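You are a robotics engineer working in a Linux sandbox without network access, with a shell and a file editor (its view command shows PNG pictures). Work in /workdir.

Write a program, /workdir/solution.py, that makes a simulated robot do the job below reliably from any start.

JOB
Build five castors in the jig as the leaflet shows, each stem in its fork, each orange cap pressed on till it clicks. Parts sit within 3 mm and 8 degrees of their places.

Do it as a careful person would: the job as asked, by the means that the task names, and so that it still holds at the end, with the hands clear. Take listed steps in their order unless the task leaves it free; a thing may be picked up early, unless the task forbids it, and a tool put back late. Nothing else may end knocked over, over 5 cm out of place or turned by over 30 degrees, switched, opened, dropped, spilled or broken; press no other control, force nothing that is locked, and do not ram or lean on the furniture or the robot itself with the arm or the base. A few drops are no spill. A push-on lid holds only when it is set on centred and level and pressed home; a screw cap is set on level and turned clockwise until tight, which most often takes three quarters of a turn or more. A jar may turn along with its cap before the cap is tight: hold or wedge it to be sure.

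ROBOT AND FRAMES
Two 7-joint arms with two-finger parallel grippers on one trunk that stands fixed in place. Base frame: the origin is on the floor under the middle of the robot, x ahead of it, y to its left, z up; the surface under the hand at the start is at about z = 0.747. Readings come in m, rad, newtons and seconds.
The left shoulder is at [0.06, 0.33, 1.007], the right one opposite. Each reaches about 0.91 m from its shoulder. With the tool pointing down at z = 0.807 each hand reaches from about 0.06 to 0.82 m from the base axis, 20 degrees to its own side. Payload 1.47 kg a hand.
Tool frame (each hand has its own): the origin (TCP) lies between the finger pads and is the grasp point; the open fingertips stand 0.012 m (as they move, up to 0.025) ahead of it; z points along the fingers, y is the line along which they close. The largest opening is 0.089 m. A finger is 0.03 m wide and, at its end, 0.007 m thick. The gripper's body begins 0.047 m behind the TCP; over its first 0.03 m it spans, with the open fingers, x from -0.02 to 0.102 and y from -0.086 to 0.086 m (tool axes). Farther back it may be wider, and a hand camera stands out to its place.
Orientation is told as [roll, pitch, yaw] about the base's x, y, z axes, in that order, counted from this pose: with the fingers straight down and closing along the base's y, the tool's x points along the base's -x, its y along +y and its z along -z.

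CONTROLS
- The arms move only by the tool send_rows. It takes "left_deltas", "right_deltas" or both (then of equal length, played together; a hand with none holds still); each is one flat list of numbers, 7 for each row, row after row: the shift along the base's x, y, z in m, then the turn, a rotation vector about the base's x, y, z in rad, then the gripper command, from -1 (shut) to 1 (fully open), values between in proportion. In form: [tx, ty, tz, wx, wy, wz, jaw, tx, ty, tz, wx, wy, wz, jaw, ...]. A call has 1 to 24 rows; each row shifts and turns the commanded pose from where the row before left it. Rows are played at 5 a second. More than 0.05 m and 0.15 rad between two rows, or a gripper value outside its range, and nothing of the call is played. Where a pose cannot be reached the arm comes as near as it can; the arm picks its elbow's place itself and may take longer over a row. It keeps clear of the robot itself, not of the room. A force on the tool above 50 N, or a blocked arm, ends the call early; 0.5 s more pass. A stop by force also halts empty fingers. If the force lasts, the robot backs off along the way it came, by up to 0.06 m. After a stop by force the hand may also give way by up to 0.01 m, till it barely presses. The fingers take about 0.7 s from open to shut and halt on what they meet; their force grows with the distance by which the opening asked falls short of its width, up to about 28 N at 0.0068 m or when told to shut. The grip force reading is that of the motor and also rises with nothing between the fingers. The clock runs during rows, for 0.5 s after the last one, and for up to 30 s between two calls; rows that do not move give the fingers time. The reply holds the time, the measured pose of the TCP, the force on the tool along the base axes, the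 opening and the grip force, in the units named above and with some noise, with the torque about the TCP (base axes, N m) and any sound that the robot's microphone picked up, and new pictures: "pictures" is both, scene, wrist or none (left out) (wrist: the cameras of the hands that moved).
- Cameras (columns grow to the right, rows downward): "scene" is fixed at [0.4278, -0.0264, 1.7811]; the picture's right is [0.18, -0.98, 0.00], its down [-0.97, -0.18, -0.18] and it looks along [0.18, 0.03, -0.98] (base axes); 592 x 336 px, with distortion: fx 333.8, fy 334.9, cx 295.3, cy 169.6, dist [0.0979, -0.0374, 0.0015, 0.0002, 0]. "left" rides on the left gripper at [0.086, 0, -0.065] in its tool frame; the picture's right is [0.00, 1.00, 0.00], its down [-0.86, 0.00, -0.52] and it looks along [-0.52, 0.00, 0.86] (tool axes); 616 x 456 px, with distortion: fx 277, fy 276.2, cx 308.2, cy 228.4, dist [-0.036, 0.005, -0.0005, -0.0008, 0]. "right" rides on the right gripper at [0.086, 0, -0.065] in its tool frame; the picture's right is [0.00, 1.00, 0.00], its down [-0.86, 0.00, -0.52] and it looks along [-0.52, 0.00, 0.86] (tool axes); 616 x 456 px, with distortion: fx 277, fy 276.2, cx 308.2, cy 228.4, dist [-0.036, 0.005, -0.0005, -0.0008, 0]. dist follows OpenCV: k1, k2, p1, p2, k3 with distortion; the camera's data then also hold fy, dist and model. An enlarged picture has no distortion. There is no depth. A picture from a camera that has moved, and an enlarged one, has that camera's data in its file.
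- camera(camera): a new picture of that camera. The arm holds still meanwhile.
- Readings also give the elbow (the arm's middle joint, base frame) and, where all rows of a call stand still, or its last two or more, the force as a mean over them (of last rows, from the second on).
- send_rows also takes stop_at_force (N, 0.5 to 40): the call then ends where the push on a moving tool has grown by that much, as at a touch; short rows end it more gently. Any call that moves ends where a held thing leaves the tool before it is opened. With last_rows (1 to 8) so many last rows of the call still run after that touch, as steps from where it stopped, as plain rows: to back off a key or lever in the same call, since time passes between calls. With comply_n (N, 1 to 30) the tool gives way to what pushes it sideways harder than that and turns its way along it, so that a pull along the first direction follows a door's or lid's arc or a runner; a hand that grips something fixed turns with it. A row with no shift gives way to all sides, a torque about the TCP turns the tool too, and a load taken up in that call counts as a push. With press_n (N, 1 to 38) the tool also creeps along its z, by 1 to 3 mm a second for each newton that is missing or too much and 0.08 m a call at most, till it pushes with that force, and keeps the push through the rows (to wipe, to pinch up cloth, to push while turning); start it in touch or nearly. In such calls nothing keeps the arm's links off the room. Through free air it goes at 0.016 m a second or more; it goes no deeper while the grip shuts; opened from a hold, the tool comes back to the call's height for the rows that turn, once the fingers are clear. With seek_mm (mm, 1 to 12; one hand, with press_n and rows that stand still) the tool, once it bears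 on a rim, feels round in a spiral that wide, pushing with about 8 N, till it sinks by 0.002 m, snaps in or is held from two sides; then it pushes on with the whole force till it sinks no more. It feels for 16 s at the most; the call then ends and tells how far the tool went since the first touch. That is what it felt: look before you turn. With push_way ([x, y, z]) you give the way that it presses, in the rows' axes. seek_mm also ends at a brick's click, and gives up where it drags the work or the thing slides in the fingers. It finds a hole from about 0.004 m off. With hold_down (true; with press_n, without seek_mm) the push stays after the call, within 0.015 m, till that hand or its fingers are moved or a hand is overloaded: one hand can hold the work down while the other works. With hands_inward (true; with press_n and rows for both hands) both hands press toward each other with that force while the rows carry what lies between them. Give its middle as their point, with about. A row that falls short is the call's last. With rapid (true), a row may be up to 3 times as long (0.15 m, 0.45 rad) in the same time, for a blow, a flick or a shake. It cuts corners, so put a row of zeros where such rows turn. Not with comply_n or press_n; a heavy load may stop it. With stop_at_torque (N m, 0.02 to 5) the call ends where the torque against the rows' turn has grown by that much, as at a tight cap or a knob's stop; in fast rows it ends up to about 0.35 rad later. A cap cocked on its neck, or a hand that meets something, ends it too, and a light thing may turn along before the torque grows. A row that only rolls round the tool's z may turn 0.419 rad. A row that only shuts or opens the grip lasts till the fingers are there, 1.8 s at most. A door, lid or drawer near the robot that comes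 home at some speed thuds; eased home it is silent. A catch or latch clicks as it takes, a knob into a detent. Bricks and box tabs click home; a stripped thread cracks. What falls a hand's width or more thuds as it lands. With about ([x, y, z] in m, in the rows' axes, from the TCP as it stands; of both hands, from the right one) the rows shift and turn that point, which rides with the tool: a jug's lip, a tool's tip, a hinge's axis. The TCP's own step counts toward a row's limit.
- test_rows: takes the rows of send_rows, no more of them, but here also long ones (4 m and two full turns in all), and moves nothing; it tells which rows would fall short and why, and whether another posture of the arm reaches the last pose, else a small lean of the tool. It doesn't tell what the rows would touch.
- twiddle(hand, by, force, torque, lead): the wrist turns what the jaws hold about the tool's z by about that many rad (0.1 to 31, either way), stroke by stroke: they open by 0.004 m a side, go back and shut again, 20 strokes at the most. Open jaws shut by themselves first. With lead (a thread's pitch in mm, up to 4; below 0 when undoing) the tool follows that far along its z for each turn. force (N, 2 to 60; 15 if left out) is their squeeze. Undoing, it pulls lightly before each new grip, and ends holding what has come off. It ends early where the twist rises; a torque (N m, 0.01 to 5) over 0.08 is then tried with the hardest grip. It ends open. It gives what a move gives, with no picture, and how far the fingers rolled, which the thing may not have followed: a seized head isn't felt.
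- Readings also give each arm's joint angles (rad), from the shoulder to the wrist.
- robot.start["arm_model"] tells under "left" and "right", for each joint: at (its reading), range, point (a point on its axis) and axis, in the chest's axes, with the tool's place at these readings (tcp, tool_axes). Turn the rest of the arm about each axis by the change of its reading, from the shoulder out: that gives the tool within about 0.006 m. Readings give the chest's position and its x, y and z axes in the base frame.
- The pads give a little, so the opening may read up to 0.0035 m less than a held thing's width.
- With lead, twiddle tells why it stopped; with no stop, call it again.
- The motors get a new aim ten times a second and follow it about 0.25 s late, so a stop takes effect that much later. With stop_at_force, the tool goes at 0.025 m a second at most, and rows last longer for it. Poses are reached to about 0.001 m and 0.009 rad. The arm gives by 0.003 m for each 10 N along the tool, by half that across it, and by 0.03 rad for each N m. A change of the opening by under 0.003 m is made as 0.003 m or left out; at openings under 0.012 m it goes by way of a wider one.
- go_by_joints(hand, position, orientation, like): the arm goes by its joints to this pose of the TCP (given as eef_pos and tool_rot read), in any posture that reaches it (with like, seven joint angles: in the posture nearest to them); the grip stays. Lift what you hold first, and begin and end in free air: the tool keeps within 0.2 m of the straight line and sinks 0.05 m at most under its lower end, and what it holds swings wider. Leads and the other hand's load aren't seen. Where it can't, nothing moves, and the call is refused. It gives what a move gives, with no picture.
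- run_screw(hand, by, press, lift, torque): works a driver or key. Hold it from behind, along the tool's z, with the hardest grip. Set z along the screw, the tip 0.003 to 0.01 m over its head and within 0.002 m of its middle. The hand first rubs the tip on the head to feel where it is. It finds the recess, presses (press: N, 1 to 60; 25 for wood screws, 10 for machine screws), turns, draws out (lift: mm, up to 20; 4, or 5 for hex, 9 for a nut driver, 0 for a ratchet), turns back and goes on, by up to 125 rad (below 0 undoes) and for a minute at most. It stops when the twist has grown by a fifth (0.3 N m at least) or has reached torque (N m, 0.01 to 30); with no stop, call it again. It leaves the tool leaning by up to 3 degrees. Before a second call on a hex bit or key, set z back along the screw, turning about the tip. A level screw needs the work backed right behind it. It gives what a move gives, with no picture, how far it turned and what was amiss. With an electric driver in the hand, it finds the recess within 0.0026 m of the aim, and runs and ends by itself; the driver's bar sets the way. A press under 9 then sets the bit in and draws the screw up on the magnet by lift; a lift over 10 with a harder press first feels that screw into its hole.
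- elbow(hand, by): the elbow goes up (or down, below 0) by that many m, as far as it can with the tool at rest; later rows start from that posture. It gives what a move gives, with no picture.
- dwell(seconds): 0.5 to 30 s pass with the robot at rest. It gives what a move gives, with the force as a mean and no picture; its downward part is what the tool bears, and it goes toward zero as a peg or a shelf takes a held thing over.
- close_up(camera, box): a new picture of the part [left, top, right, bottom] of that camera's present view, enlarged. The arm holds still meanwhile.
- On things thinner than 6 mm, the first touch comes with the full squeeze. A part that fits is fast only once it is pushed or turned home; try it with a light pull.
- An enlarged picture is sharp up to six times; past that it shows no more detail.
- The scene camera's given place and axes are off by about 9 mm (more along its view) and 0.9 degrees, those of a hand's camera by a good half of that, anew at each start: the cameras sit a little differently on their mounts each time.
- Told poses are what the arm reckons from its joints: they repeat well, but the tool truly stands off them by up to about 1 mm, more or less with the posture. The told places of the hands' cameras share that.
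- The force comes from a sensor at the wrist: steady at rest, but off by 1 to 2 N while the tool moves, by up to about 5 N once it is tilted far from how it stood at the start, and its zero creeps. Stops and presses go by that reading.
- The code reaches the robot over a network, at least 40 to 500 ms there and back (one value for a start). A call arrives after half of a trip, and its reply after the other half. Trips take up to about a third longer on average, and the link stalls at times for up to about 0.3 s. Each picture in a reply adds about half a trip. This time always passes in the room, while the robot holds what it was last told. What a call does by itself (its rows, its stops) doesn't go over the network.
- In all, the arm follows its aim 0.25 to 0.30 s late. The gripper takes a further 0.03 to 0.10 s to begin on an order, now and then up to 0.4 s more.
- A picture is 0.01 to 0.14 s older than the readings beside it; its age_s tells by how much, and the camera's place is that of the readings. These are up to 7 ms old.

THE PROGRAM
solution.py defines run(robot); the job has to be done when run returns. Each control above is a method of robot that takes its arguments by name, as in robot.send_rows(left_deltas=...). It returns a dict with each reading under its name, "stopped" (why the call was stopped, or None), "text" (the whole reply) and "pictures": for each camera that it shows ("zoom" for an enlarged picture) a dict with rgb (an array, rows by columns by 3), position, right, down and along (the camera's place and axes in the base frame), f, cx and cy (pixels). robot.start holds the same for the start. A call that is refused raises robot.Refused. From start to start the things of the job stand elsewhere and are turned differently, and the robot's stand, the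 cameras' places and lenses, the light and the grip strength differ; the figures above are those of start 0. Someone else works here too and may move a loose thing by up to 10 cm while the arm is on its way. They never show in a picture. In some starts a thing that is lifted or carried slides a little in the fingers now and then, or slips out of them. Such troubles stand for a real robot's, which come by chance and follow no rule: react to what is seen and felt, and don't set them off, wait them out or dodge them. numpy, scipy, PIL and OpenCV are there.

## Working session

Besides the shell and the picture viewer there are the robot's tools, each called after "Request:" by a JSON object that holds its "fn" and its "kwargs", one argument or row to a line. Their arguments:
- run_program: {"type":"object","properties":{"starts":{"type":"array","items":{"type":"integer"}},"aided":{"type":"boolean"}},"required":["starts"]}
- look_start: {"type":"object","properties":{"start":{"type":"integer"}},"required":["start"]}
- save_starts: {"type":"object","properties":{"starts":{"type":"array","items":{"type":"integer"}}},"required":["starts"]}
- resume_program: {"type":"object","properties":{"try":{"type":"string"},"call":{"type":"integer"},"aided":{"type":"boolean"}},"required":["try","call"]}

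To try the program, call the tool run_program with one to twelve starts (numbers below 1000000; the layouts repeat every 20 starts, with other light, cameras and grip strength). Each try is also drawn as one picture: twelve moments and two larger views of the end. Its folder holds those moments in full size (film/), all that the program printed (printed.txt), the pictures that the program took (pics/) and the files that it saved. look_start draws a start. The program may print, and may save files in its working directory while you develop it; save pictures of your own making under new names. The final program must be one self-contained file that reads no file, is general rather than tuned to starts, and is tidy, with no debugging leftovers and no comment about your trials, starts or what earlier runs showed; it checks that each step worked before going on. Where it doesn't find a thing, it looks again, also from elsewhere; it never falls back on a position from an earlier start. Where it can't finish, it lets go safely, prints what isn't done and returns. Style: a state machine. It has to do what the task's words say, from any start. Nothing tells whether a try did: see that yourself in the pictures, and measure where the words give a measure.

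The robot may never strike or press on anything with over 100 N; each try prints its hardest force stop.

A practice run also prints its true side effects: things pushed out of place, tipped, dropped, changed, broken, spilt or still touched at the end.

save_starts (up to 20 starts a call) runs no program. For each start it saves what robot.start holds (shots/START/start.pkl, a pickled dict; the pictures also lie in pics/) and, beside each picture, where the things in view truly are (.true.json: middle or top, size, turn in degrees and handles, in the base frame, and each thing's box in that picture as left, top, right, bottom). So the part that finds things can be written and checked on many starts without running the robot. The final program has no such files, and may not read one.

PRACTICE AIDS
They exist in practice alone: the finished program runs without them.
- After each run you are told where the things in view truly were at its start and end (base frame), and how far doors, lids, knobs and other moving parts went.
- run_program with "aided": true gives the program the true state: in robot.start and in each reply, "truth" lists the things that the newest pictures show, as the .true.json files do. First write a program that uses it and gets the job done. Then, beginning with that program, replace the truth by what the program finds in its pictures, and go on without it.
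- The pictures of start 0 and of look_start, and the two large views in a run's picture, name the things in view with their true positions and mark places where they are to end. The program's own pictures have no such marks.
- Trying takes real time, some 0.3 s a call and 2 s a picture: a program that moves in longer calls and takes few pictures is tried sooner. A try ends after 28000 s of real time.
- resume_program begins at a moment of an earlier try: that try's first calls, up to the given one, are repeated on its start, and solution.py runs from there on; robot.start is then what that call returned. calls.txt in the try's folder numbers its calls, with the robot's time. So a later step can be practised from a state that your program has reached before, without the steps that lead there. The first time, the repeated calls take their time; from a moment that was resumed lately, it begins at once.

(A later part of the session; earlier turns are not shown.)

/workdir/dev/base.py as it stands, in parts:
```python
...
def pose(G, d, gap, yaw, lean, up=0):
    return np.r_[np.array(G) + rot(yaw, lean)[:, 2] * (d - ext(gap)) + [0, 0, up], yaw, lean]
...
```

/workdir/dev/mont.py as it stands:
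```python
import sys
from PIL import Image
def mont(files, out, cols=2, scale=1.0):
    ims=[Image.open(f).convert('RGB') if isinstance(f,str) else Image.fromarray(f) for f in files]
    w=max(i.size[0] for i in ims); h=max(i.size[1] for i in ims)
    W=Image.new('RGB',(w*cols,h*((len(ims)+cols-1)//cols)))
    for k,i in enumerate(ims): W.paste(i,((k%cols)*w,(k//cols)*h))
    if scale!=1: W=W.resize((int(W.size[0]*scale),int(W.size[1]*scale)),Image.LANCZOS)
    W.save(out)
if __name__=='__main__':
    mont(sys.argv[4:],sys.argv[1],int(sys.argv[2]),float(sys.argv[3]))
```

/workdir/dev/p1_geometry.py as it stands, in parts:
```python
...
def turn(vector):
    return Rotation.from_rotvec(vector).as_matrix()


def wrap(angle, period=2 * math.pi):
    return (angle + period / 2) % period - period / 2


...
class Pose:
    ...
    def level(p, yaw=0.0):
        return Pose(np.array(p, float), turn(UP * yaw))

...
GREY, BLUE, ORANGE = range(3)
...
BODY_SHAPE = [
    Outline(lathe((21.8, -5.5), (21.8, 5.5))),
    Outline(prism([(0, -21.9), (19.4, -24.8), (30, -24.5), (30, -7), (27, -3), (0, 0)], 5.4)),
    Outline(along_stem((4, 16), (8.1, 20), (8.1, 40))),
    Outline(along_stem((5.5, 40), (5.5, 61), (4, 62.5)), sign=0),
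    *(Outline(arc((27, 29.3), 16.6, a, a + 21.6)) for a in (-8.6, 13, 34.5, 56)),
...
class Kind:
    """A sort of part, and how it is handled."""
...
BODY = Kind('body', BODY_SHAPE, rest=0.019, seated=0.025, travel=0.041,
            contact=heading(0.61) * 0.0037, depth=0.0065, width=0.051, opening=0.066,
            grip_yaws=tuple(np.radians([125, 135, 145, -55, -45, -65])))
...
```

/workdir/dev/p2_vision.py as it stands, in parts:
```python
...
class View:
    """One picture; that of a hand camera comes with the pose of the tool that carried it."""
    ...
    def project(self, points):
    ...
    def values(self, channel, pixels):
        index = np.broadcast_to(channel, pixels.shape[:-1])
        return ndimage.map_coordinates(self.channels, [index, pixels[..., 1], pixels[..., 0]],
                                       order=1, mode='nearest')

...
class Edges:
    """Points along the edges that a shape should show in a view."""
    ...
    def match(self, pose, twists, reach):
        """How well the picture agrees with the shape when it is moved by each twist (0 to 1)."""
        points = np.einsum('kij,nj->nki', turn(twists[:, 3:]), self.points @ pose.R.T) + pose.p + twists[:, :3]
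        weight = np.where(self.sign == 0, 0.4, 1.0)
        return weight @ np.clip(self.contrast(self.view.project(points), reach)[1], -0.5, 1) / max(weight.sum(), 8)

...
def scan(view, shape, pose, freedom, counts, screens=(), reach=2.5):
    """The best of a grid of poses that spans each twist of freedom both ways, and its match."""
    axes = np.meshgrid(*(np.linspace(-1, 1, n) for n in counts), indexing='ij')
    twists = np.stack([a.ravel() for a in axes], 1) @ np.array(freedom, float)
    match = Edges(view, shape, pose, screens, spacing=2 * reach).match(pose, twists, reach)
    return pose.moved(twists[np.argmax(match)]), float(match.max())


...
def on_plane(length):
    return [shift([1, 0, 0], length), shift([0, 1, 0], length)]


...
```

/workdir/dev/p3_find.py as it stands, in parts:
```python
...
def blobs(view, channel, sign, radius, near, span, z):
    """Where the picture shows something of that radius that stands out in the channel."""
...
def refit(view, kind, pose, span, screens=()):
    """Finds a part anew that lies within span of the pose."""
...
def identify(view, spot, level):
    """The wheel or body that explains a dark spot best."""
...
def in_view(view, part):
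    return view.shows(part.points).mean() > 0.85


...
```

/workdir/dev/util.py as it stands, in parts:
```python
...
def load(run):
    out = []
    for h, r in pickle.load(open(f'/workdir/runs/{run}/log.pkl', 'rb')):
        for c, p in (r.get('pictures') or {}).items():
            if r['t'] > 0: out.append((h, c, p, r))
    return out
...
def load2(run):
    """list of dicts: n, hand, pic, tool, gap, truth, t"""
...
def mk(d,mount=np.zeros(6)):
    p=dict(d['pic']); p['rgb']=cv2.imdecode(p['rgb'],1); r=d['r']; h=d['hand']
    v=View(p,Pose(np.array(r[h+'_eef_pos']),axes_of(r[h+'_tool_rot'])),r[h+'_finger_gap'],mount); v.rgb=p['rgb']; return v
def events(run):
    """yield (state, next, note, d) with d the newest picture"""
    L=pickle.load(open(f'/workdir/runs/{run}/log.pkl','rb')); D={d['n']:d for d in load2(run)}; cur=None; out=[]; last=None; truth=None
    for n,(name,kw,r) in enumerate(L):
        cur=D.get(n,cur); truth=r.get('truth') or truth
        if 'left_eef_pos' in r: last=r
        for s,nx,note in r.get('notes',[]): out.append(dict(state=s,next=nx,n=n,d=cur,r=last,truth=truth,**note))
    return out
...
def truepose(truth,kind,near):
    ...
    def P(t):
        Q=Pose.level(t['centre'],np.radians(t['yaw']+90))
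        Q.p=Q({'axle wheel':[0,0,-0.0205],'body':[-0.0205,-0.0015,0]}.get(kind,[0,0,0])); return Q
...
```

View /tmp/a.png

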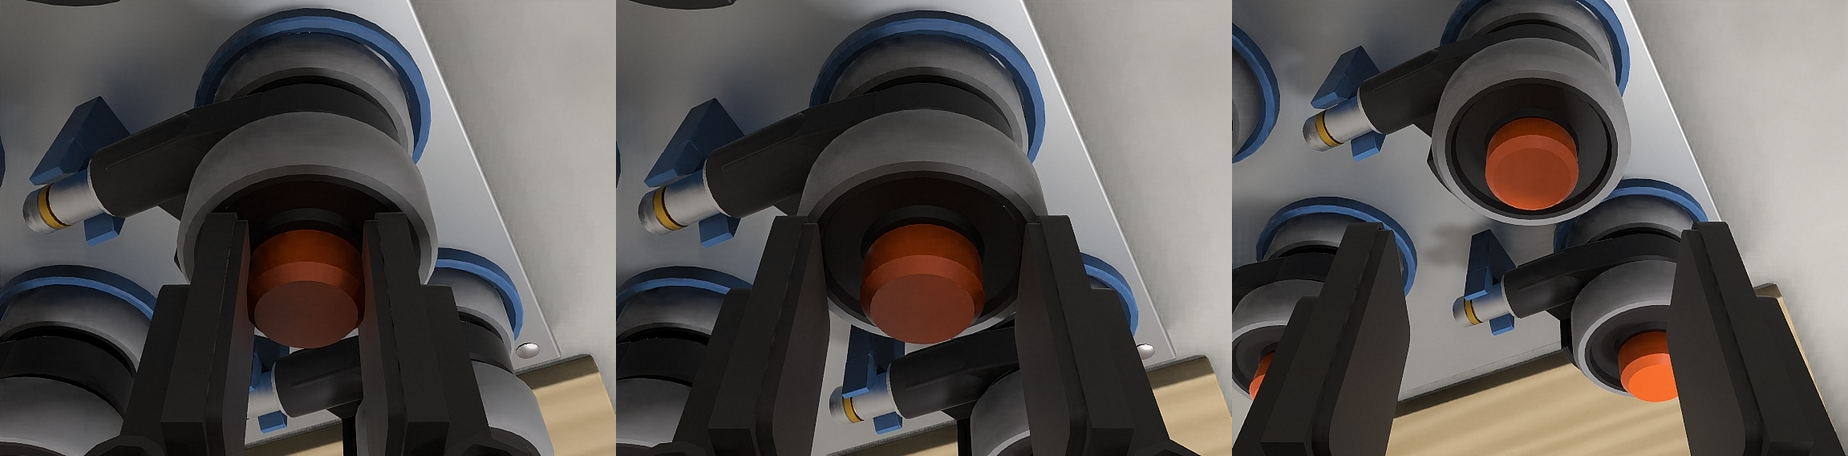

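```bash
cd /workdir/dev; python3 - <<'EOF'
from util import *
from PIL import Image
ims=[]
for run in ('009_start25','009_start28'):
    L=pickle.load(open(f'/workdir/runs/{run}/log.pkl','rb'))
    p=dict(L[3][2]['pictures']['scene']); p['rgb']=cv2.imdecode(p['rgb'],1); v=View(p)
    im=cv2.resize(p['rgb'],None,fx=1.6,fy=1.6,interpolation=cv2.INTER_CUBIC)
    for x in (0.3,0.39):
        for y in (-0.2,0,0.2): cv2.circle(im,tuple((v.project(np.array([x,y,0.745]))*1.6).astype(int).tolist()),3,(255,0,0),-1)
    ims.append(im)
Image.fromarray(np.hstack(ims)).save('/tmp/a.png')
ev=events('009_start25'); e=[e for e in ev if e['n']==166][0]; v=mk(e['d'],e['mount']); lvl=e['jig'][0][2]-0.004
for s in blobs(v,GREY,-1,0.021,np.array([0.65,-0.24,0.75]),0.1,lvl+0.018):
    p=identify(v,s,lvl); print(s,p.kind.name,p.pose.p,p.pose.yaw,p.support,in_view(v,p))
    trials = [Pose.level([*s[:2], lvl + BODY.rest], yaw) @ Pose.level([-0.012, 0, 0]) for yaw in np.radians(np.arange(0, 360, 15))]
    m=sorted((scan(v, BODY_SHAPE, trial, on_plane(0.027), (19, 19), reach=3) for trial in trials), key=lambda match: -match[1])
    print([(round(a.yaw,2),round(b,2)) for a,b in m[:5]])
    print(refit(v,BODY,Pose.level([0.6545,-0.1975,lvl+BODY.rest],-1.57),0.004))
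EOF
```

```text
[ 0.652  -0.226   0.7663] body [ 0.6556 -0.1978  0.7673] -1.3706222780099575 0.6028571428571429 True
[(-1.31, 0.83), (-1.57, 0.77), (0.79, 0.76), (-1.83, 0.74), (0.52, 0.7)]
Part(kind=Kind(name='body', shape=[Outline(points=array([[ 0.0218,  0.    , -0.0055],
       [ 0.0215,  0.0034, -0.0055],
       [ 0.0207,  0.0067, -0.0055],
       [ 0.0194,  0.0099, -0.0055],
       [ 0.0176,  0.0128, -0.0055],
       [ 0.0154,  0.0154, -0.0055],
       [ 0.0128,  0.0176, -0.0055],
       [ 0.0099,  0.0194, -0.0055],
       [ 0.0067,  0.0207, -0.0055],
       [ 0.0034,  0.0215, -0.0055],
       [ 0.    ,  0.0218, -0.0055],
       [-0.0034,  0.0215, -0.0055],
       [-0.0067,  0.0207, -0.0055],
       [-0.0099,  0.0194, -0.0055],
       [-0.0128,  0.0176, -0.0055],
       [-0.0154,  0.0154, -0.0055],
       [-0.0176,  0.0128, -0.0055],
       [-0.0194,  0.0099, -0.0055],
       [-0.0207,  0.0067, -0.0055],
       [-0.0215,  0.0034, -0.0055],
       [-0.0218,  0.    , -0.0055],
       [-0.0215, -0.0034, -0.0055],
       [-0.0207, -0.0067, -0.0055],
       [-0.0194, -0.0099, -0.0055],
       [-0.0176, -0.0128, -0.0055],
       [-0.0154, -0.0154, -0.0055],
       [-0.0128, -0.0176, -0.0055],
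       [-0.0099, -0.0194, -0.0055],
       [-0.0067, -0.0207, -0.0055],
       [-0.0034, -0.0215, -0.0055],
       [-0.    , -0.0218, -0.0055],
       [ 0.0034, -0.0215, -0.0055],
       [ 0.0067, -0.0207, -0.0055],
       [ 0.0099, -0.0194, -0.0055],
       [ 0.0128, -0.0176, -0.0055],
       [ 0.0154, -0.0154, -0.0055],
       [ 0.0176, -0.0128, -0.0055],
       [ 0.0194, -0.0099, -0.0055],
       [ 0.0207, -0.0067, -0.0055],
       [ 0.0215, -0.0034, -0.0055],
       [ 0.0218,  0.    ,  0.0055],
       [ 0.0215,  0.0034,  0.0055],
       [ 0.0207,  0.0067,  0.0055],
       [ 0.0194,  0.0099,  0.0055],
       [ 0.0176,  0.0128,  0.0055],
       [ 0.0154,  0.0154,  0.0055],
       [ 0.0128,  0.0176,  0.0055],
       [ 0.0099,  0.0194,  0.0055],
       [ 0.0067,  0.0207,  0.0055],
       [ 0.0034,  0.0215,  0.0055],
       [ 0.    ,  0.0218,  0.0055],
       [-0.0034,  0.0215,  0.0055],
       [-0.0067,  0.0207,  0.0055],
       [-0.0099,  0.0194,  0.0055],
       [-0.0128,  0.0176,  0.0055],
       [-0.0154,  0.0154,  0.0055],
       [-0.0176,  0.0128,  0.0055],
       [-0.0194,  0.0099,  0.0055],
       [-0.0207,  0.0067,  0.0055],
       [-0.0215,  0.0034,  0.0055],
       [-0.0218,  0.    ,  0.0055],
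       [-0.0215, -0.0034,  0.0055],
       [-0.0207, -0.0067,  0.0055],
       [-0.0194, -0.0099,  0.0055],
       [-0.0176, -0.0128,  0.0055],
       [-0.0154, -0.0154,  0.0055],
       [-0.0128, -0.0176,  0.0055],
       [-0.0099, -0.0194,  0.0055],
       [-0.0067, -0.0207,  0.0055],
       [-0.0034, -0.0215,  0.0055],
       [-0.    , -0.0218,  0.0055],
       [ 0.0034, -0.0215,  0.0055],
       [ 0.0067, -0.0207,  0.0055],
       [ 0.0099, -0.0194,  0.0055],
       [ 0.0128, -0.0176,  0.0055],
       [ 0.0154, -0.0154,  0.0055],
       [ 0.0176, -0.0128,  0.0055],
       [ 0.0194, -0.0099,  0.0055],
       [ 0.0207, -0.0067,  0.0055],
       [ 0.0215, -0.0034,  0.0055]]), channel=0, sign=-1, face=None, hole=False), Outline(points=array([[ 0.    , -0.0219, -0.0054],
       [ 0.    , -0.0219,  0.0054],
       [ 0.0194, -0.0248, -0.0054],
       [ 0.0194, -0.0248,  0.0054],
       [ 0.03  , -0.0245, -0.0054],
       [ 0.03  , -0.0245,  0.0054],
       [ 0.03  , -0.007 , -0.0054],
       [ 0.03  , -0.007 ,  0.0054],
       [ 0.027 , -0.003 , -0.0054],
       [ 0.027 , -0.003 ,  0.0054],
       [ 0.    ,  0.    , -0.0054],
       [ 0.    ,  0.    ,  0.0054]]), channel=0, sign=-1, face=None, hole=False), Outline(points=array([[ 0.016 , -0.0138,  0.    ],
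       [ 0.016 , -0.0138,  0.0006],
       [ 0.016 , -0.014 ,  0.0012],
       [ 0.016 , -0.0142,  0.0018],
       [ 0.016 , -0.0146,  0.0024],
       [ 0.016 , -0.015 ,  0.0028],
       [ 0.016 , -0.0154,  0.0032],
       [ 0.016 , -0.016 ,  0.0036],
       [ 0.016 , -0.0166,  0.0038],
       [ 0.016 , -0.0172,  0.004 ],
       [ 0.016 , -0.0178,  0.004 ],
       [ 0.016 , -0.0184,  0.004 ],
       [ 0.016 , -0.019 ,  0.0038],
       [ 0.016 , -0.0196,  0.0036],
       [ 0.016 , -0.0202,  0.0032],
       [ 0.016 , -0.0206,  0.0028],
       [ 0.016 , -0.021 ,  0.0024],
       [ 0.016 , -0.0214,  0.0018],
       [ 0.016 , -0.0216,  0.0012],
       [ 0.016 , -0.0218,  0.0006],
       [ 0.016 , -0.0218,  0.    ],
       [ 0.016 , -0.0218, -0.0006],
       [ 0.016 , -0.0216, -0.0012],
       [ 0.016 , -0.0214, -0.0018],
       [ 0.016 , -0.021 , -0.0024],
       [ 0.016 , -0.0206, -0.0028],
       [ 0.016 , -0.0202, -0.0032],
       [ 0.016 , -0.0196, -0.0036],
       [ 0.016 , -0.019 , -0.0038],
       [ 0.016 , -0.0184, -0.004 ],
       [ 0.016 , -0.0178, -0.004 ],
       [ 0.016 , -0.0172, -0.004 ],
       [ 0.016 , -0.0166, -0.0038],
       [ 0.016 , -0.016 , -0.0036],
       [ 0.016 , -0.0154, -0.0032],
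       [ 0.016 , -0.015 , -0.0028],
       [ 0.016 , -0.0146, -0.0024],
       [ 0.016 , -0.0142, -0.0018],
       [ 0.016 , -0.014 , -0.0012],
       [ 0.016 , -0.0138, -0.0006],
       [ 0.02  , -0.0097,  0.    ],
       [ 0.02  , -0.0098,  0.0013],
       [ 0.02  , -0.0101,  0.0025],
       [ 0.02  , -0.0106,  0.0037],
       [ 0.02  , -0.0112,  0.0048],
       [ 0.02  , -0.0121,  0.0057],
       [ 0.02  , -0.013 ,  0.0066],
       [ 0.02  , -0.0141,  0.0072],
       [ 0.02  , -0.0153,  0.0077],
       [ 0.02  , -0.0165,  0.008 ],
       [ 0.02  , -0.0178,  0.0081],
       [ 0.02  , -0.0191,  0.008 ],
       [ 0.02  , -0.0203,  0.0077],
       [ 0.02  , -0.0215,  0.0072],
       [ 0.02  , -0.0226,  0.0066],
       [ 0.02  , -0.0235,  0.0057],
       [ 0.02  , -0.0244,  0.0048],
       [ 0.02  , -0.025 ,  0.0037],
       [ 0.02  , -0.0255,  0.0025],
       [ 0.02  , -0.0258,  0.0013],
       [ 0.02  , -0.0259,  0.    ],
       [ 0.02  , -0.0258, -0.0013],
       [ 0.02  , -0.0255, -0.0025],
       [ 0.02  , -0.025 , -0.0037],
       [ 0.02  , -0.0244, -0.0048],
       [ 0.02  , -0.0235, -0.0057],
       [ 0.02  , -0.0226, -0.0066],
       [ 0.02  , -0.0215, -0.0072],
       [ 0.02  , -0.0203, -0.0077],
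       [ 0.02  , -0.0191, -0.008 ],
       [ 0.02  , -0.0178, -0.0081],
       [ 0.02  , -0.0165, -0.008 ],
       [ 0.02  , -0.0153, -0.0077],
       [ 0.02  , -0.0141, -0.0072],
       [ 0.02  , -0.013 , -0.0066],
       [ 0.02  , -0.0121, -0.0057],
       [ 0.02  , -0.0112, -0.0048],
       [ 0.02  , -0.0106, -0.0037],
       [ 0.02  , -0.0101, -0.0025],
       [ 0.02  , -0.0098, -0.0013],
       [ 0.04  , -0.0097,  0.    ],
       [ 0.04  , -0.0098,  0.0013],
       [ 0.04  , -0.0101,  0.0025],
       [ 0.04  , -0.0106,  0.0037],
       [ 0.04  , -0.0112,  0.0048],
       [ 0.04  , -0.0121,  0.0057],
       [ 0.04  , -0.013 ,  0.0066],
       [ 0.04  , -0.0141,  0.0072],
       [ 0.04  , -0.0153,  0.0077],
       [ 0.04  , -0.0165,  0.008 ],
       [ 0.04  , -0.0178,  0.0081],
       [ 0.04  , -0.0191,  0.008 ],
       [ 0.04  , -0.0203,  0.0077],
       [ 0.04  , -0.0215,  0.0072],
       [ 0.04  , -0.0226,  0.0066],
       [ 0.04  , -0.0235,  0.0057],
       [ 0.04  , -0.0244,  0.0048],
       [ 0.04  , -0.025 ,  0.0037],
       [ 0.04  , -0.0255,  0.0025],
       [ 0.04  , -0.0258,  0.0013],
       [ 0.04  , -0.0259,  0.    ],
       [ 0.04  , -0.0258, -0.0013],
       [ 0.04  , -0.0255, -0.0025],
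       [ 0.04  , -0.025 , -0.0037],
       [ 0.04  , -0.0244, -0.0048],
       [ 0.04  , -0.0235, -0.0057],
       [ 0.04  , -0.0226, -0.0066],
       [ 0.04  , -0.0215, -0.0072],
       [ 0.04  , -0.0203, -0.0077],
       [ 0.04  , -0.0191, -0.008 ],
       [ 0.04  , -0.0178, -0.0081],
       [ 0.04  , -0.0165, -0.008 ],
       [ 0.04  , -0.0153, -0.0077],
       [ 0.04  , -0.0141, -0.0072],
       [ 0.04  , -0.013 , -0.0066],
       [ 0.04  , -0.0121, -0.0057],
       [ 0.04  , -0.0112, -0.0048],
       [ 0.04  , -0.0106, -0.0037],
       [ 0.04  , -0.0101, -0.0025],
       [ 0.04  , -0.0098, -0.0013]]), channel=0, sign=-1, face=None, hole=False), Outline(points=array([[ 0.04  , -0.0123,  0.    ],
       [ 0.04  , -0.0124,  0.0009],
       [ 0.04  , -0.0126,  0.0017],
       [ 0.04  , -0.0129,  0.0025],
       [ 0.04  , -0.0134,  0.0032],
       [ 0.04  , -0.0139,  0.0039],
       [ 0.04  , -0.0146,  0.0044],
       [ 0.04  , -0.0153,  0.0049],
       [ 0.04  , -0.0161,  0.0052],
       [ 0.04  , -0.0169,  0.0054],
       [ 0.04  , -0.0178,  0.0055],
       [ 0.04  , -0.0187,  0.0054],
       [ 0.04  , -0.0195,  0.0052],
       [ 0.04  , -0.0203,  0.0049],
       [ 0.04  , -0.021 ,  0.0044],
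       [ 0.04  , -0.0217,  0.0039],
       [ 0.04  , -0.0222,  0.0032],
       [ 0.04  , -0.0227,  0.0025],
       [ 0.04  , -0.023 ,  0.0017],
       [ 0.04  , -0.0232,  0.0009],
       [ 0.04  , -0.0233,  0.    ],
       [ 0.04  , -0.0232, -0.0009],
       [ 0.04  , -0.023 , -0.0017],
       [ 0.04  , -0.0227, -0.0025],
       [ 0.04  , -0.0222, -0.0032],
       [ 0.04  , -0.0217, -0.0039],
       [ 0.04  , -0.021 , -0.0044],
       [ 0.04  , -0.0203, -0.0049],
       [ 0.04  , -0.0195, -0.0052],
       [ 0.04  , -0.0187, -0.0054],
       [ 0.04  , -0.0178, -0.0055],
       [ 0.04  , -0.0169, -0.0054],
       [ 0.04  , -0.0161, -0.0052],
       [ 0.04  , -0.0153, -0.0049],
       [ 0.04  , -0.0146, -0.0044],
       [ 0.04  , -0.0139, -0.0039],
       [ 0.04  , -0.0134, -0.0032],
       [ 0.04  , -0.0129, -0.0025],
       [ 0.04  , -0.0126, -0.0017],
       [ 0.04  , -0.0124, -0.0009],
       [ 0.061 , -0.0123,  0.    ],
       [ 0.061 , -0.0124,  0.0009],
       [ 0.061 , -0.0126,  0.0017],
       [ 0.061 , -0.0129,  0.0025],
       [ 0.061 , -0.0134,  0.0032],
       [ 0.061 , -0.0139,  0.0039],
       [ 0.061 , -0.0146,  0.0044],
       [ 0.061 , -0.0153,  0.0049],
       [ 0.061 , -0.0161,  0.0052],
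       [ 0.061 , -0.0169,  0.0054],
       [ 0.061 , -0.0178,  0.0055],
       [ 0.061 , -0.0187,  0.0054],
       [ 0.061 , -0.0195,  0.0052],
       [ 0.061 , -0.0203,  0.0049],
       [ 0.061 , -0.021 ,  0.0044],
       [ 0.061 , -0.0217,  0.0039],
       [ 0.061 , -0.0222,  0.0032],
       [ 0.061 , -0.0227,  0.0025],
       [ 0.061 , -0.023 ,  0.0017],
       [ 0.061 , -0.0232,  0.0009],
       [ 0.061 , -0.0233,  0.    ],
       [ 0.061 , -0.0232, -0.0009],
       [ 0.061 , -0.023 , -0.0017],
       [ 0.061 , -0.0227, -0.0025],
       [ 0.061 , -0.0222, -0.0032],
       [ 0.061 , -0.0217, -0.0039],
       [ 0.061 , -0.021 , -0.0044],
       [ 0.061 , -0.0203, -0.0049],
       [ 0.061 , -0.0195, -0.0052],
       [ 0.061 , -0.0187, -0.0054],
       [ 0.061 , -0.0178, -0.0055],
       [ 0.061 , -0.0169, -0.0054],
       [ 0.061 , -0.0161, -0.0052],
       [ 0.061 , -0.0153, -0.0049],
       [ 0.061 , -0.0146, -0.0044],
       [ 0.061 , -0.0139, -0.0039],
       [ 0.061 , -0.0134, -0.0032],
       [ 0.061 , -0.0129, -0.0025],
       [ 0.061 , -0.0126, -0.0017],
       [ 0.061 , -0.0124, -0.0009],
       [ 0.0625, -0.0138,  0.    ],
       [ 0.0625, -0.0138,  0.0006],
       [ 0.0625, -0.014 ,  0.0012],
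       [ 0.0625, -0.0142,  0.0018],
       [ 0.0625, -0.0146,  0.0024],
       [ 0.0625, -0.015 ,  0.0028],
       [ 0.0625, -0.0154,  0.0032],
       [ 0.0625, -0.016 ,  0.0036],
       [ 0.0625, -0.0166,  0.0038],
       [ 0.0625, -0.0172,  0.004 ],
       [ 0.0625, -0.0178,  0.004 ],
       [ 0.0625, -0.0184,  0.004 ],
       [ 0.0625, -0.019 ,  0.0038],
       [ 0.0625, -0.0196,  0.0036],
       [ 0.0625, -0.0202,  0.0032],
       [ 0.0625, -0.0206,  0.0028],
       [ 0.0625, -0.021 ,  0.0024],
       [ 0.0625, -0.0214,  0.0018],
       [ 0.0625, -0.0216,  0.0012],
       [ 0.0625, -0.0218,  0.0006],
       [ 0.0625, -0.0218,  0.    ],
       [ 0.0625, -0.0218, -0.0006],
       [ 0.0625, -0.0216, -0.0012],
       [ 0.0625, -0.0214, -0.0018],
       [ 0.0625, -0.021 , -0.0024],
       [ 0.0625, -0.0206, -0.0028],
       [ 0.0625, -0.0202, -0.0032],
       [ 0.0625, -0.0196, -0.0036],
       [ 0.0625, -0.019 , -0.0038],
       [ 0.0625, -0.0184, -0.004 ],
       [ 0.0625, -0.0178, -0.004 ],
       [ 0.0625, -0.0172, -0.004 ],
       [ 0.0625, -0.0166, -0.0038],
       [ 0.0625, -0.016 , -0.0036],
       [ 0.0625, -0.0154, -0.0032],
       [ 0.0625, -0.015 , -0.0028],
       [ 0.0625, -0.0146, -0.0024],
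       [ 0.0625, -0.0142, -0.0018],
       [ 0.0625, -0.014 , -0.0012],
       [ 0.0625, -0.0138, -0.0006]]), channel=0, sign=0, face=None, hole=False), Outline(points=array([[ 0.0267, -0.004 , -0.0166],
       [ 0.027 , -0.0015, -0.0166],
       [ 0.027 ,  0.001 , -0.0166],
       [ 0.0268,  0.0036, -0.0166],
       [ 0.0263,  0.0061, -0.0166],
       [ 0.0267, -0.004 ,  0.0166],
       [ 0.027 , -0.0015,  0.0166],
       [ 0.027 ,  0.001 ,  0.0166],
       [ 0.0268,  0.0036,  0.0166],
       [ 0.0263,  0.0061,  0.0166],
       [ 0.029 , -0.0044, -0.0166],
       [ 0.0293, -0.0016, -0.0166],
       [ 0.0293,  0.0011, -0.0166],
       [ 0.029 ,  0.0039, -0.0166],
       [ 0.0285,  0.0066, -0.0166],
       [ 0.029 , -0.0044,  0.0166],
       [ 0.0293, -0.0016,  0.0166],
       [ 0.0293,  0.0011,  0.0166],
       [ 0.029 ,  0.0039,  0.0166],
       [ 0.0285,  0.0066,  0.0166]]), channel=0, sign=-1, face=None, hole=False), Outline(points=array([[ 0.0263,  0.0061, -0.0166],
       [ 0.0256,  0.0085, -0.0166],
       [ 0.0247,  0.0109, -0.0166],
       [ 0.0236,  0.0132, -0.0166],
       [ 0.0222,  0.0153, -0.0166],
       [ 0.0263,  0.0061,  0.0166],
       [ 0.0256,  0.0085,  0.0166],
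       [ 0.0247,  0.0109,  0.0166],
       [ 0.0236,  0.0132,  0.0166],
       [ 0.0222,  0.0153,  0.0166],
       [ 0.0285,  0.0066, -0.0166],
       [ 0.0278,  0.0092, -0.0166],
       [ 0.0268,  0.0118, -0.0166],
       [ 0.0256,  0.0143, -0.0166],
       [ 0.0241,  0.0166, -0.0166],
       [ 0.0285,  0.0066,  0.0166],
       [ 0.0278,  0.0092,  0.0166],
       [ 0.0268,  0.0118,  0.0166],
       [ 0.0256,  0.0143,  0.0166],
       [ 0.0241,  0.0166,  0.0166]]), channel=0, sign=-1, face=None, hole=False), Outline(points=array([[ 0.0223,  0.0153, -0.0166],
       [ 0.0207,  0.0173, -0.0166],
       [ 0.019 ,  0.0192, -0.0166],
       [ 0.0171,  0.0209, -0.0166],
       [ 0.0151,  0.0224, -0.0166],
       [ 0.0223,  0.0153,  0.0166],
       [ 0.0207,  0.0173,  0.0166],
       [ 0.019 ,  0.0192,  0.0166],
       [ 0.0171,  0.0209,  0.0166],
       [ 0.0151,  0.0224,  0.0166],
       [ 0.0241,  0.0166, -0.0166],
       [ 0.0225,  0.0188, -0.0166],
       [ 0.0206,  0.0208, -0.0166],
       [ 0.0186,  0.0227, -0.0166],
       [ 0.0163,  0.0243, -0.0166],
       [ 0.0241,  0.0166,  0.0166],
       [ 0.0225,  0.0188,  0.0166],
       [ 0.0206,  0.0208,  0.0166],
       [ 0.0186,  0.0227,  0.0166],
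       [ 0.0163,  0.0243,  0.0166]]), channel=0, sign=-1, face=None, hole=False), Outline(points=array([[ 0.0151,  0.0224, -0.0166],
       [ 0.0129,  0.0237, -0.0166],
       [ 0.0106,  0.0248, -0.0166],
       [ 0.0083,  0.0257, -0.0166],
       [ 0.0058,  0.0264, -0.0166],
       [ 0.0151,  0.0224,  0.0166],
       [ 0.0129,  0.0237,  0.0166],
       [ 0.0106,  0.0248,  0.0166],
       [ 0.0083,  0.0257,  0.0166],
       [ 0.0058,  0.0264,  0.0166],
       [ 0.0164,  0.0243, -0.0166],
       [ 0.014 ,  0.0257, -0.0166],
       [ 0.0115,  0.0269, -0.0166],
       [ 0.009 ,  0.0279, -0.0166],
       [ 0.0063,  0.0286, -0.0166],
       [ 0.0164,  0.0243,  0.0166],
       [ 0.014 ,  0.0257,  0.0166],
       [ 0.0115,  0.0269,  0.0166],
       [ 0.009 ,  0.0279,  0.0166],
       [ 0.0063,  0.0286,  0.0166]]), channel=0, sign=-1, face=None, hole=False), Outline(points=array([[ 0.0267, -0.004 , -0.0055],
       [ 0.0263,  0.0061, -0.0055],
       [ 0.0223,  0.0153, -0.0055],
       [ 0.0151,  0.0224, -0.0055],
       [ 0.0058,  0.0264, -0.0055],
       [ 0.0267, -0.004 ,  0.0055],
       [ 0.0263,  0.0061,  0.0055],
       [ 0.0223,  0.0153,  0.0055],
       [ 0.0151,  0.0224,  0.0055],
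       [ 0.0058,  0.0264,  0.0055],
       [ 0.    ,  0.    , -0.0055],
       [ 0.    ,  0.    , -0.0055],
       [ 0.    ,  0.    , -0.0055],
       [ 0.    ,  0.    , -0.0055],
       [ 0.    ,  0.    , -0.0055],
       [ 0.    ,  0.    ,  0.0055],
       [ 0.    ,  0.    ,  0.0055],
       [ 0.    ,  0.    ,  0.0055],
       [ 0.    ,  0.    ,  0.0055],
       [ 0.    ,  0.    ,  0.0055]]), channel=0, sign=-1, face=None, hole=False)], rest=0.019, seated=0.025, travel=0.041, contact=array([0.003 , 0.0021, 0.    ]), depth=0.0065, width=0.051, opening=0.066, grip_yaws=(np.float64(2.181661564992912), np.float64(2.356194490192345), np.float64(2.530727415391778), np.float64(-0.9599310885968813), np.float64(-0.7853981633974483), np.float64(-1.1344640137963142))), pose=Pose(p=array([ 0.6556, -0.1977,  0.7673]), R=array([[-0.0091,  1.    ,  0.    ],
       [-1.    , -0.0091,  0.    ],
       [ 0.    ,  0.    ,  1.    ]])), support=0.7527777777777778)
```

View /tmp/a.png

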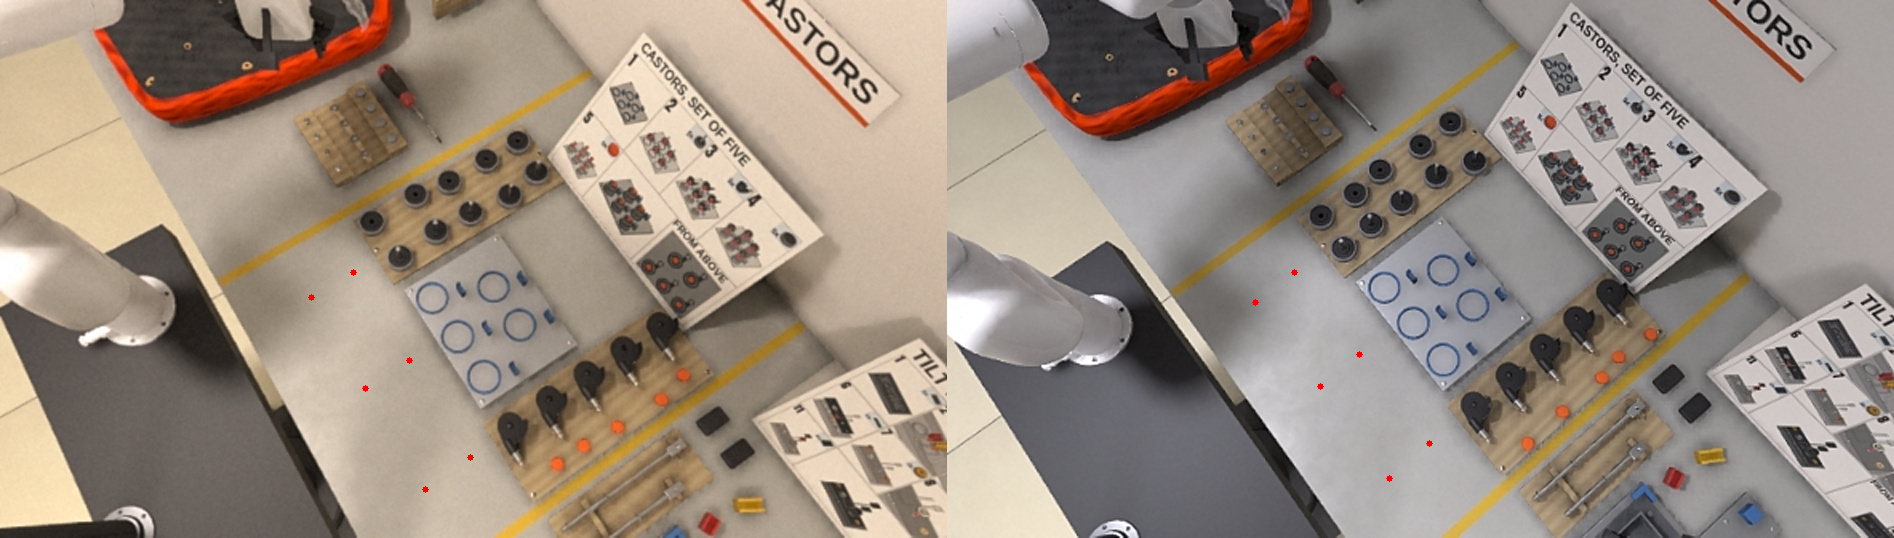

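```bash
cd /workdir/dev; sed -i 's/^@dataclass(eq=False)\nclass Kind/X/' p1_geometry.py; cat >> util.py <<'EOF'
Kind.__repr__=lambda s:s.name
EOF
cat > t12.py <<'EOF'
from util import *
import multiprocessing as mp
mode=sys.argv[1]
_old=Edges.contrast
if 'c' in mode:
    def contrast(self,pixels,reach):
        step,strength=_old(self,pixels,reach)
        extra=(slice(None),)+(None,)*(pixels.ndim-2); off=self.normals[extra]*reach
        tint=np.abs(self.view.values(BLUE,pixels-off)-self.view.values(BLUE,pixels+off))/0.1
        strength=np.where(self.channel[extra]==GREY,strength+tint*(strength>0),strength)
        return step,strength
    Edges.contrast=contrast
if 't' in mode:
    def match(self, pose, twists, reach):
        points = np.einsum('kij,nj->nki', turn(twists[:, 3:]), self.points @ pose.R.T) + pose.p + twists[:, :3]
        weight = np.where(self.sign == 0, 0.4, 1.0)
        return weight @ np.tanh(self.contrast(self.view.project(points), reach)[1]/3) / max(weight.sum(), 8)
    Edges.match=match
def one(run):
    ev=events(run); D=load2(run); out=[]
    for h,n in (('right',17),('left',33)):
        e=[e for e in ev if e['hand']==h and e['state']=='approach'][0]; d=[d for d in D if d['n']==n][0]; v=mk(d,e['mount']); J=Pose(*e['jig']); lvl=J.p[2]-0.004
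        truth=pickle.load(open(f'/workdir/runs/{run}/log.pkl','rb'))[0][2]['truth']
        for s in blobs(v,GREY,-1,0.021,J.p+[0.11,0.22 if h=='left' else -0.22,0],0.24,lvl+0.018):
            p=identify(v,s,lvl)
            if not in_view(v,p): continue
            T,t=truepose(truth,p.kind.name,p.pose.p)
            out.append((p.kind.name[0] if T is not None and np.linalg.norm(T.p-p.pose.p)<0.01 else 'x',p.support,abs(wrap(T.yaw-p.pose.yaw)) if T is not None and p.kind is BODY else 0, np.linalg.norm((T.p-p.pose.p)[:2]) if T is not None else 0))
    return out
with mp.Pool(2) as P: R=sum(P.map(one,[f'009_start{k}' for k in range(24,32)]),[])
for k in 'abpx':
    a=np.array([r[1:] for r in R if r[0]==k]); print(mode,k,len(a),'sup',np.sort(a[:,0])[[0,1,2,len(a)//2,-2,-1]].round(2),'yaw',np.sort(a[:,1])[-3:].round(2),'d',(np.sort(a[:,2])[[len(a)//2,-1]]*1e3).round(1))
EOF
export OMP_NUM_THREADS=1; for m in o t ct; do python3 t12.py $m; done
```

```text
o a 39 sup [0.64 0.65 0.7  0.86 0.98 1.  ] yaw [0. 0. 0.] d [0.7 2.5]
o b 40 sup [0.58 0.65 0.72 0.85 0.9  0.91] yaw [0.07 0.18 0.29] d [1.2 2.7]
o p 40 sup [0.61 0.65 0.67 0.85 0.94 0.94] yaw [0. 0. 0.] d [0.8 2.1]
o x 58 sup [0.24 0.24 0.25 0.41 0.56 0.73] yaw [0. 0. 0.] d [0. 0.]
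t a 39 sup [0.64 0.65 0.7  0.86 0.98 1.  ] yaw [0. 0. 0.] d [0.8 2.5]
t b 40 sup [0.61 0.61 0.64 0.86 0.9  0.91] yaw [0.2  0.21 0.21] d [1.1 2.6]
t p 40 sup [0.61 0.65 0.67 0.85 0.94 0.94] yaw [0. 0. 0.] d [0.8 2.1]
t x 50 sup [0.26 0.27 0.28 0.42 0.54 0.73] yaw [0. 0. 0.] d [0. 0.]
ct a 39 sup [0.65 0.74 0.74 0.88 0.99 0.99] yaw [0. 0. 0.] d [0.7 2. ]
ct b 40 sup [0.77 0.77 0.78 0.87 0.92 0.92] yaw [0.01 0.01 0.01] d [1.1 2.7]
ct p 40 sup [0.72 0.72 0.75 0.91 0.97 0.98] yaw [0. 0. 0.] d [0.6 2. ]
ct x 50 sup [0.27 0.27 0.28 0.42 0.56 0.77] yaw [0. 0. 0.] d [0. 0.]
```

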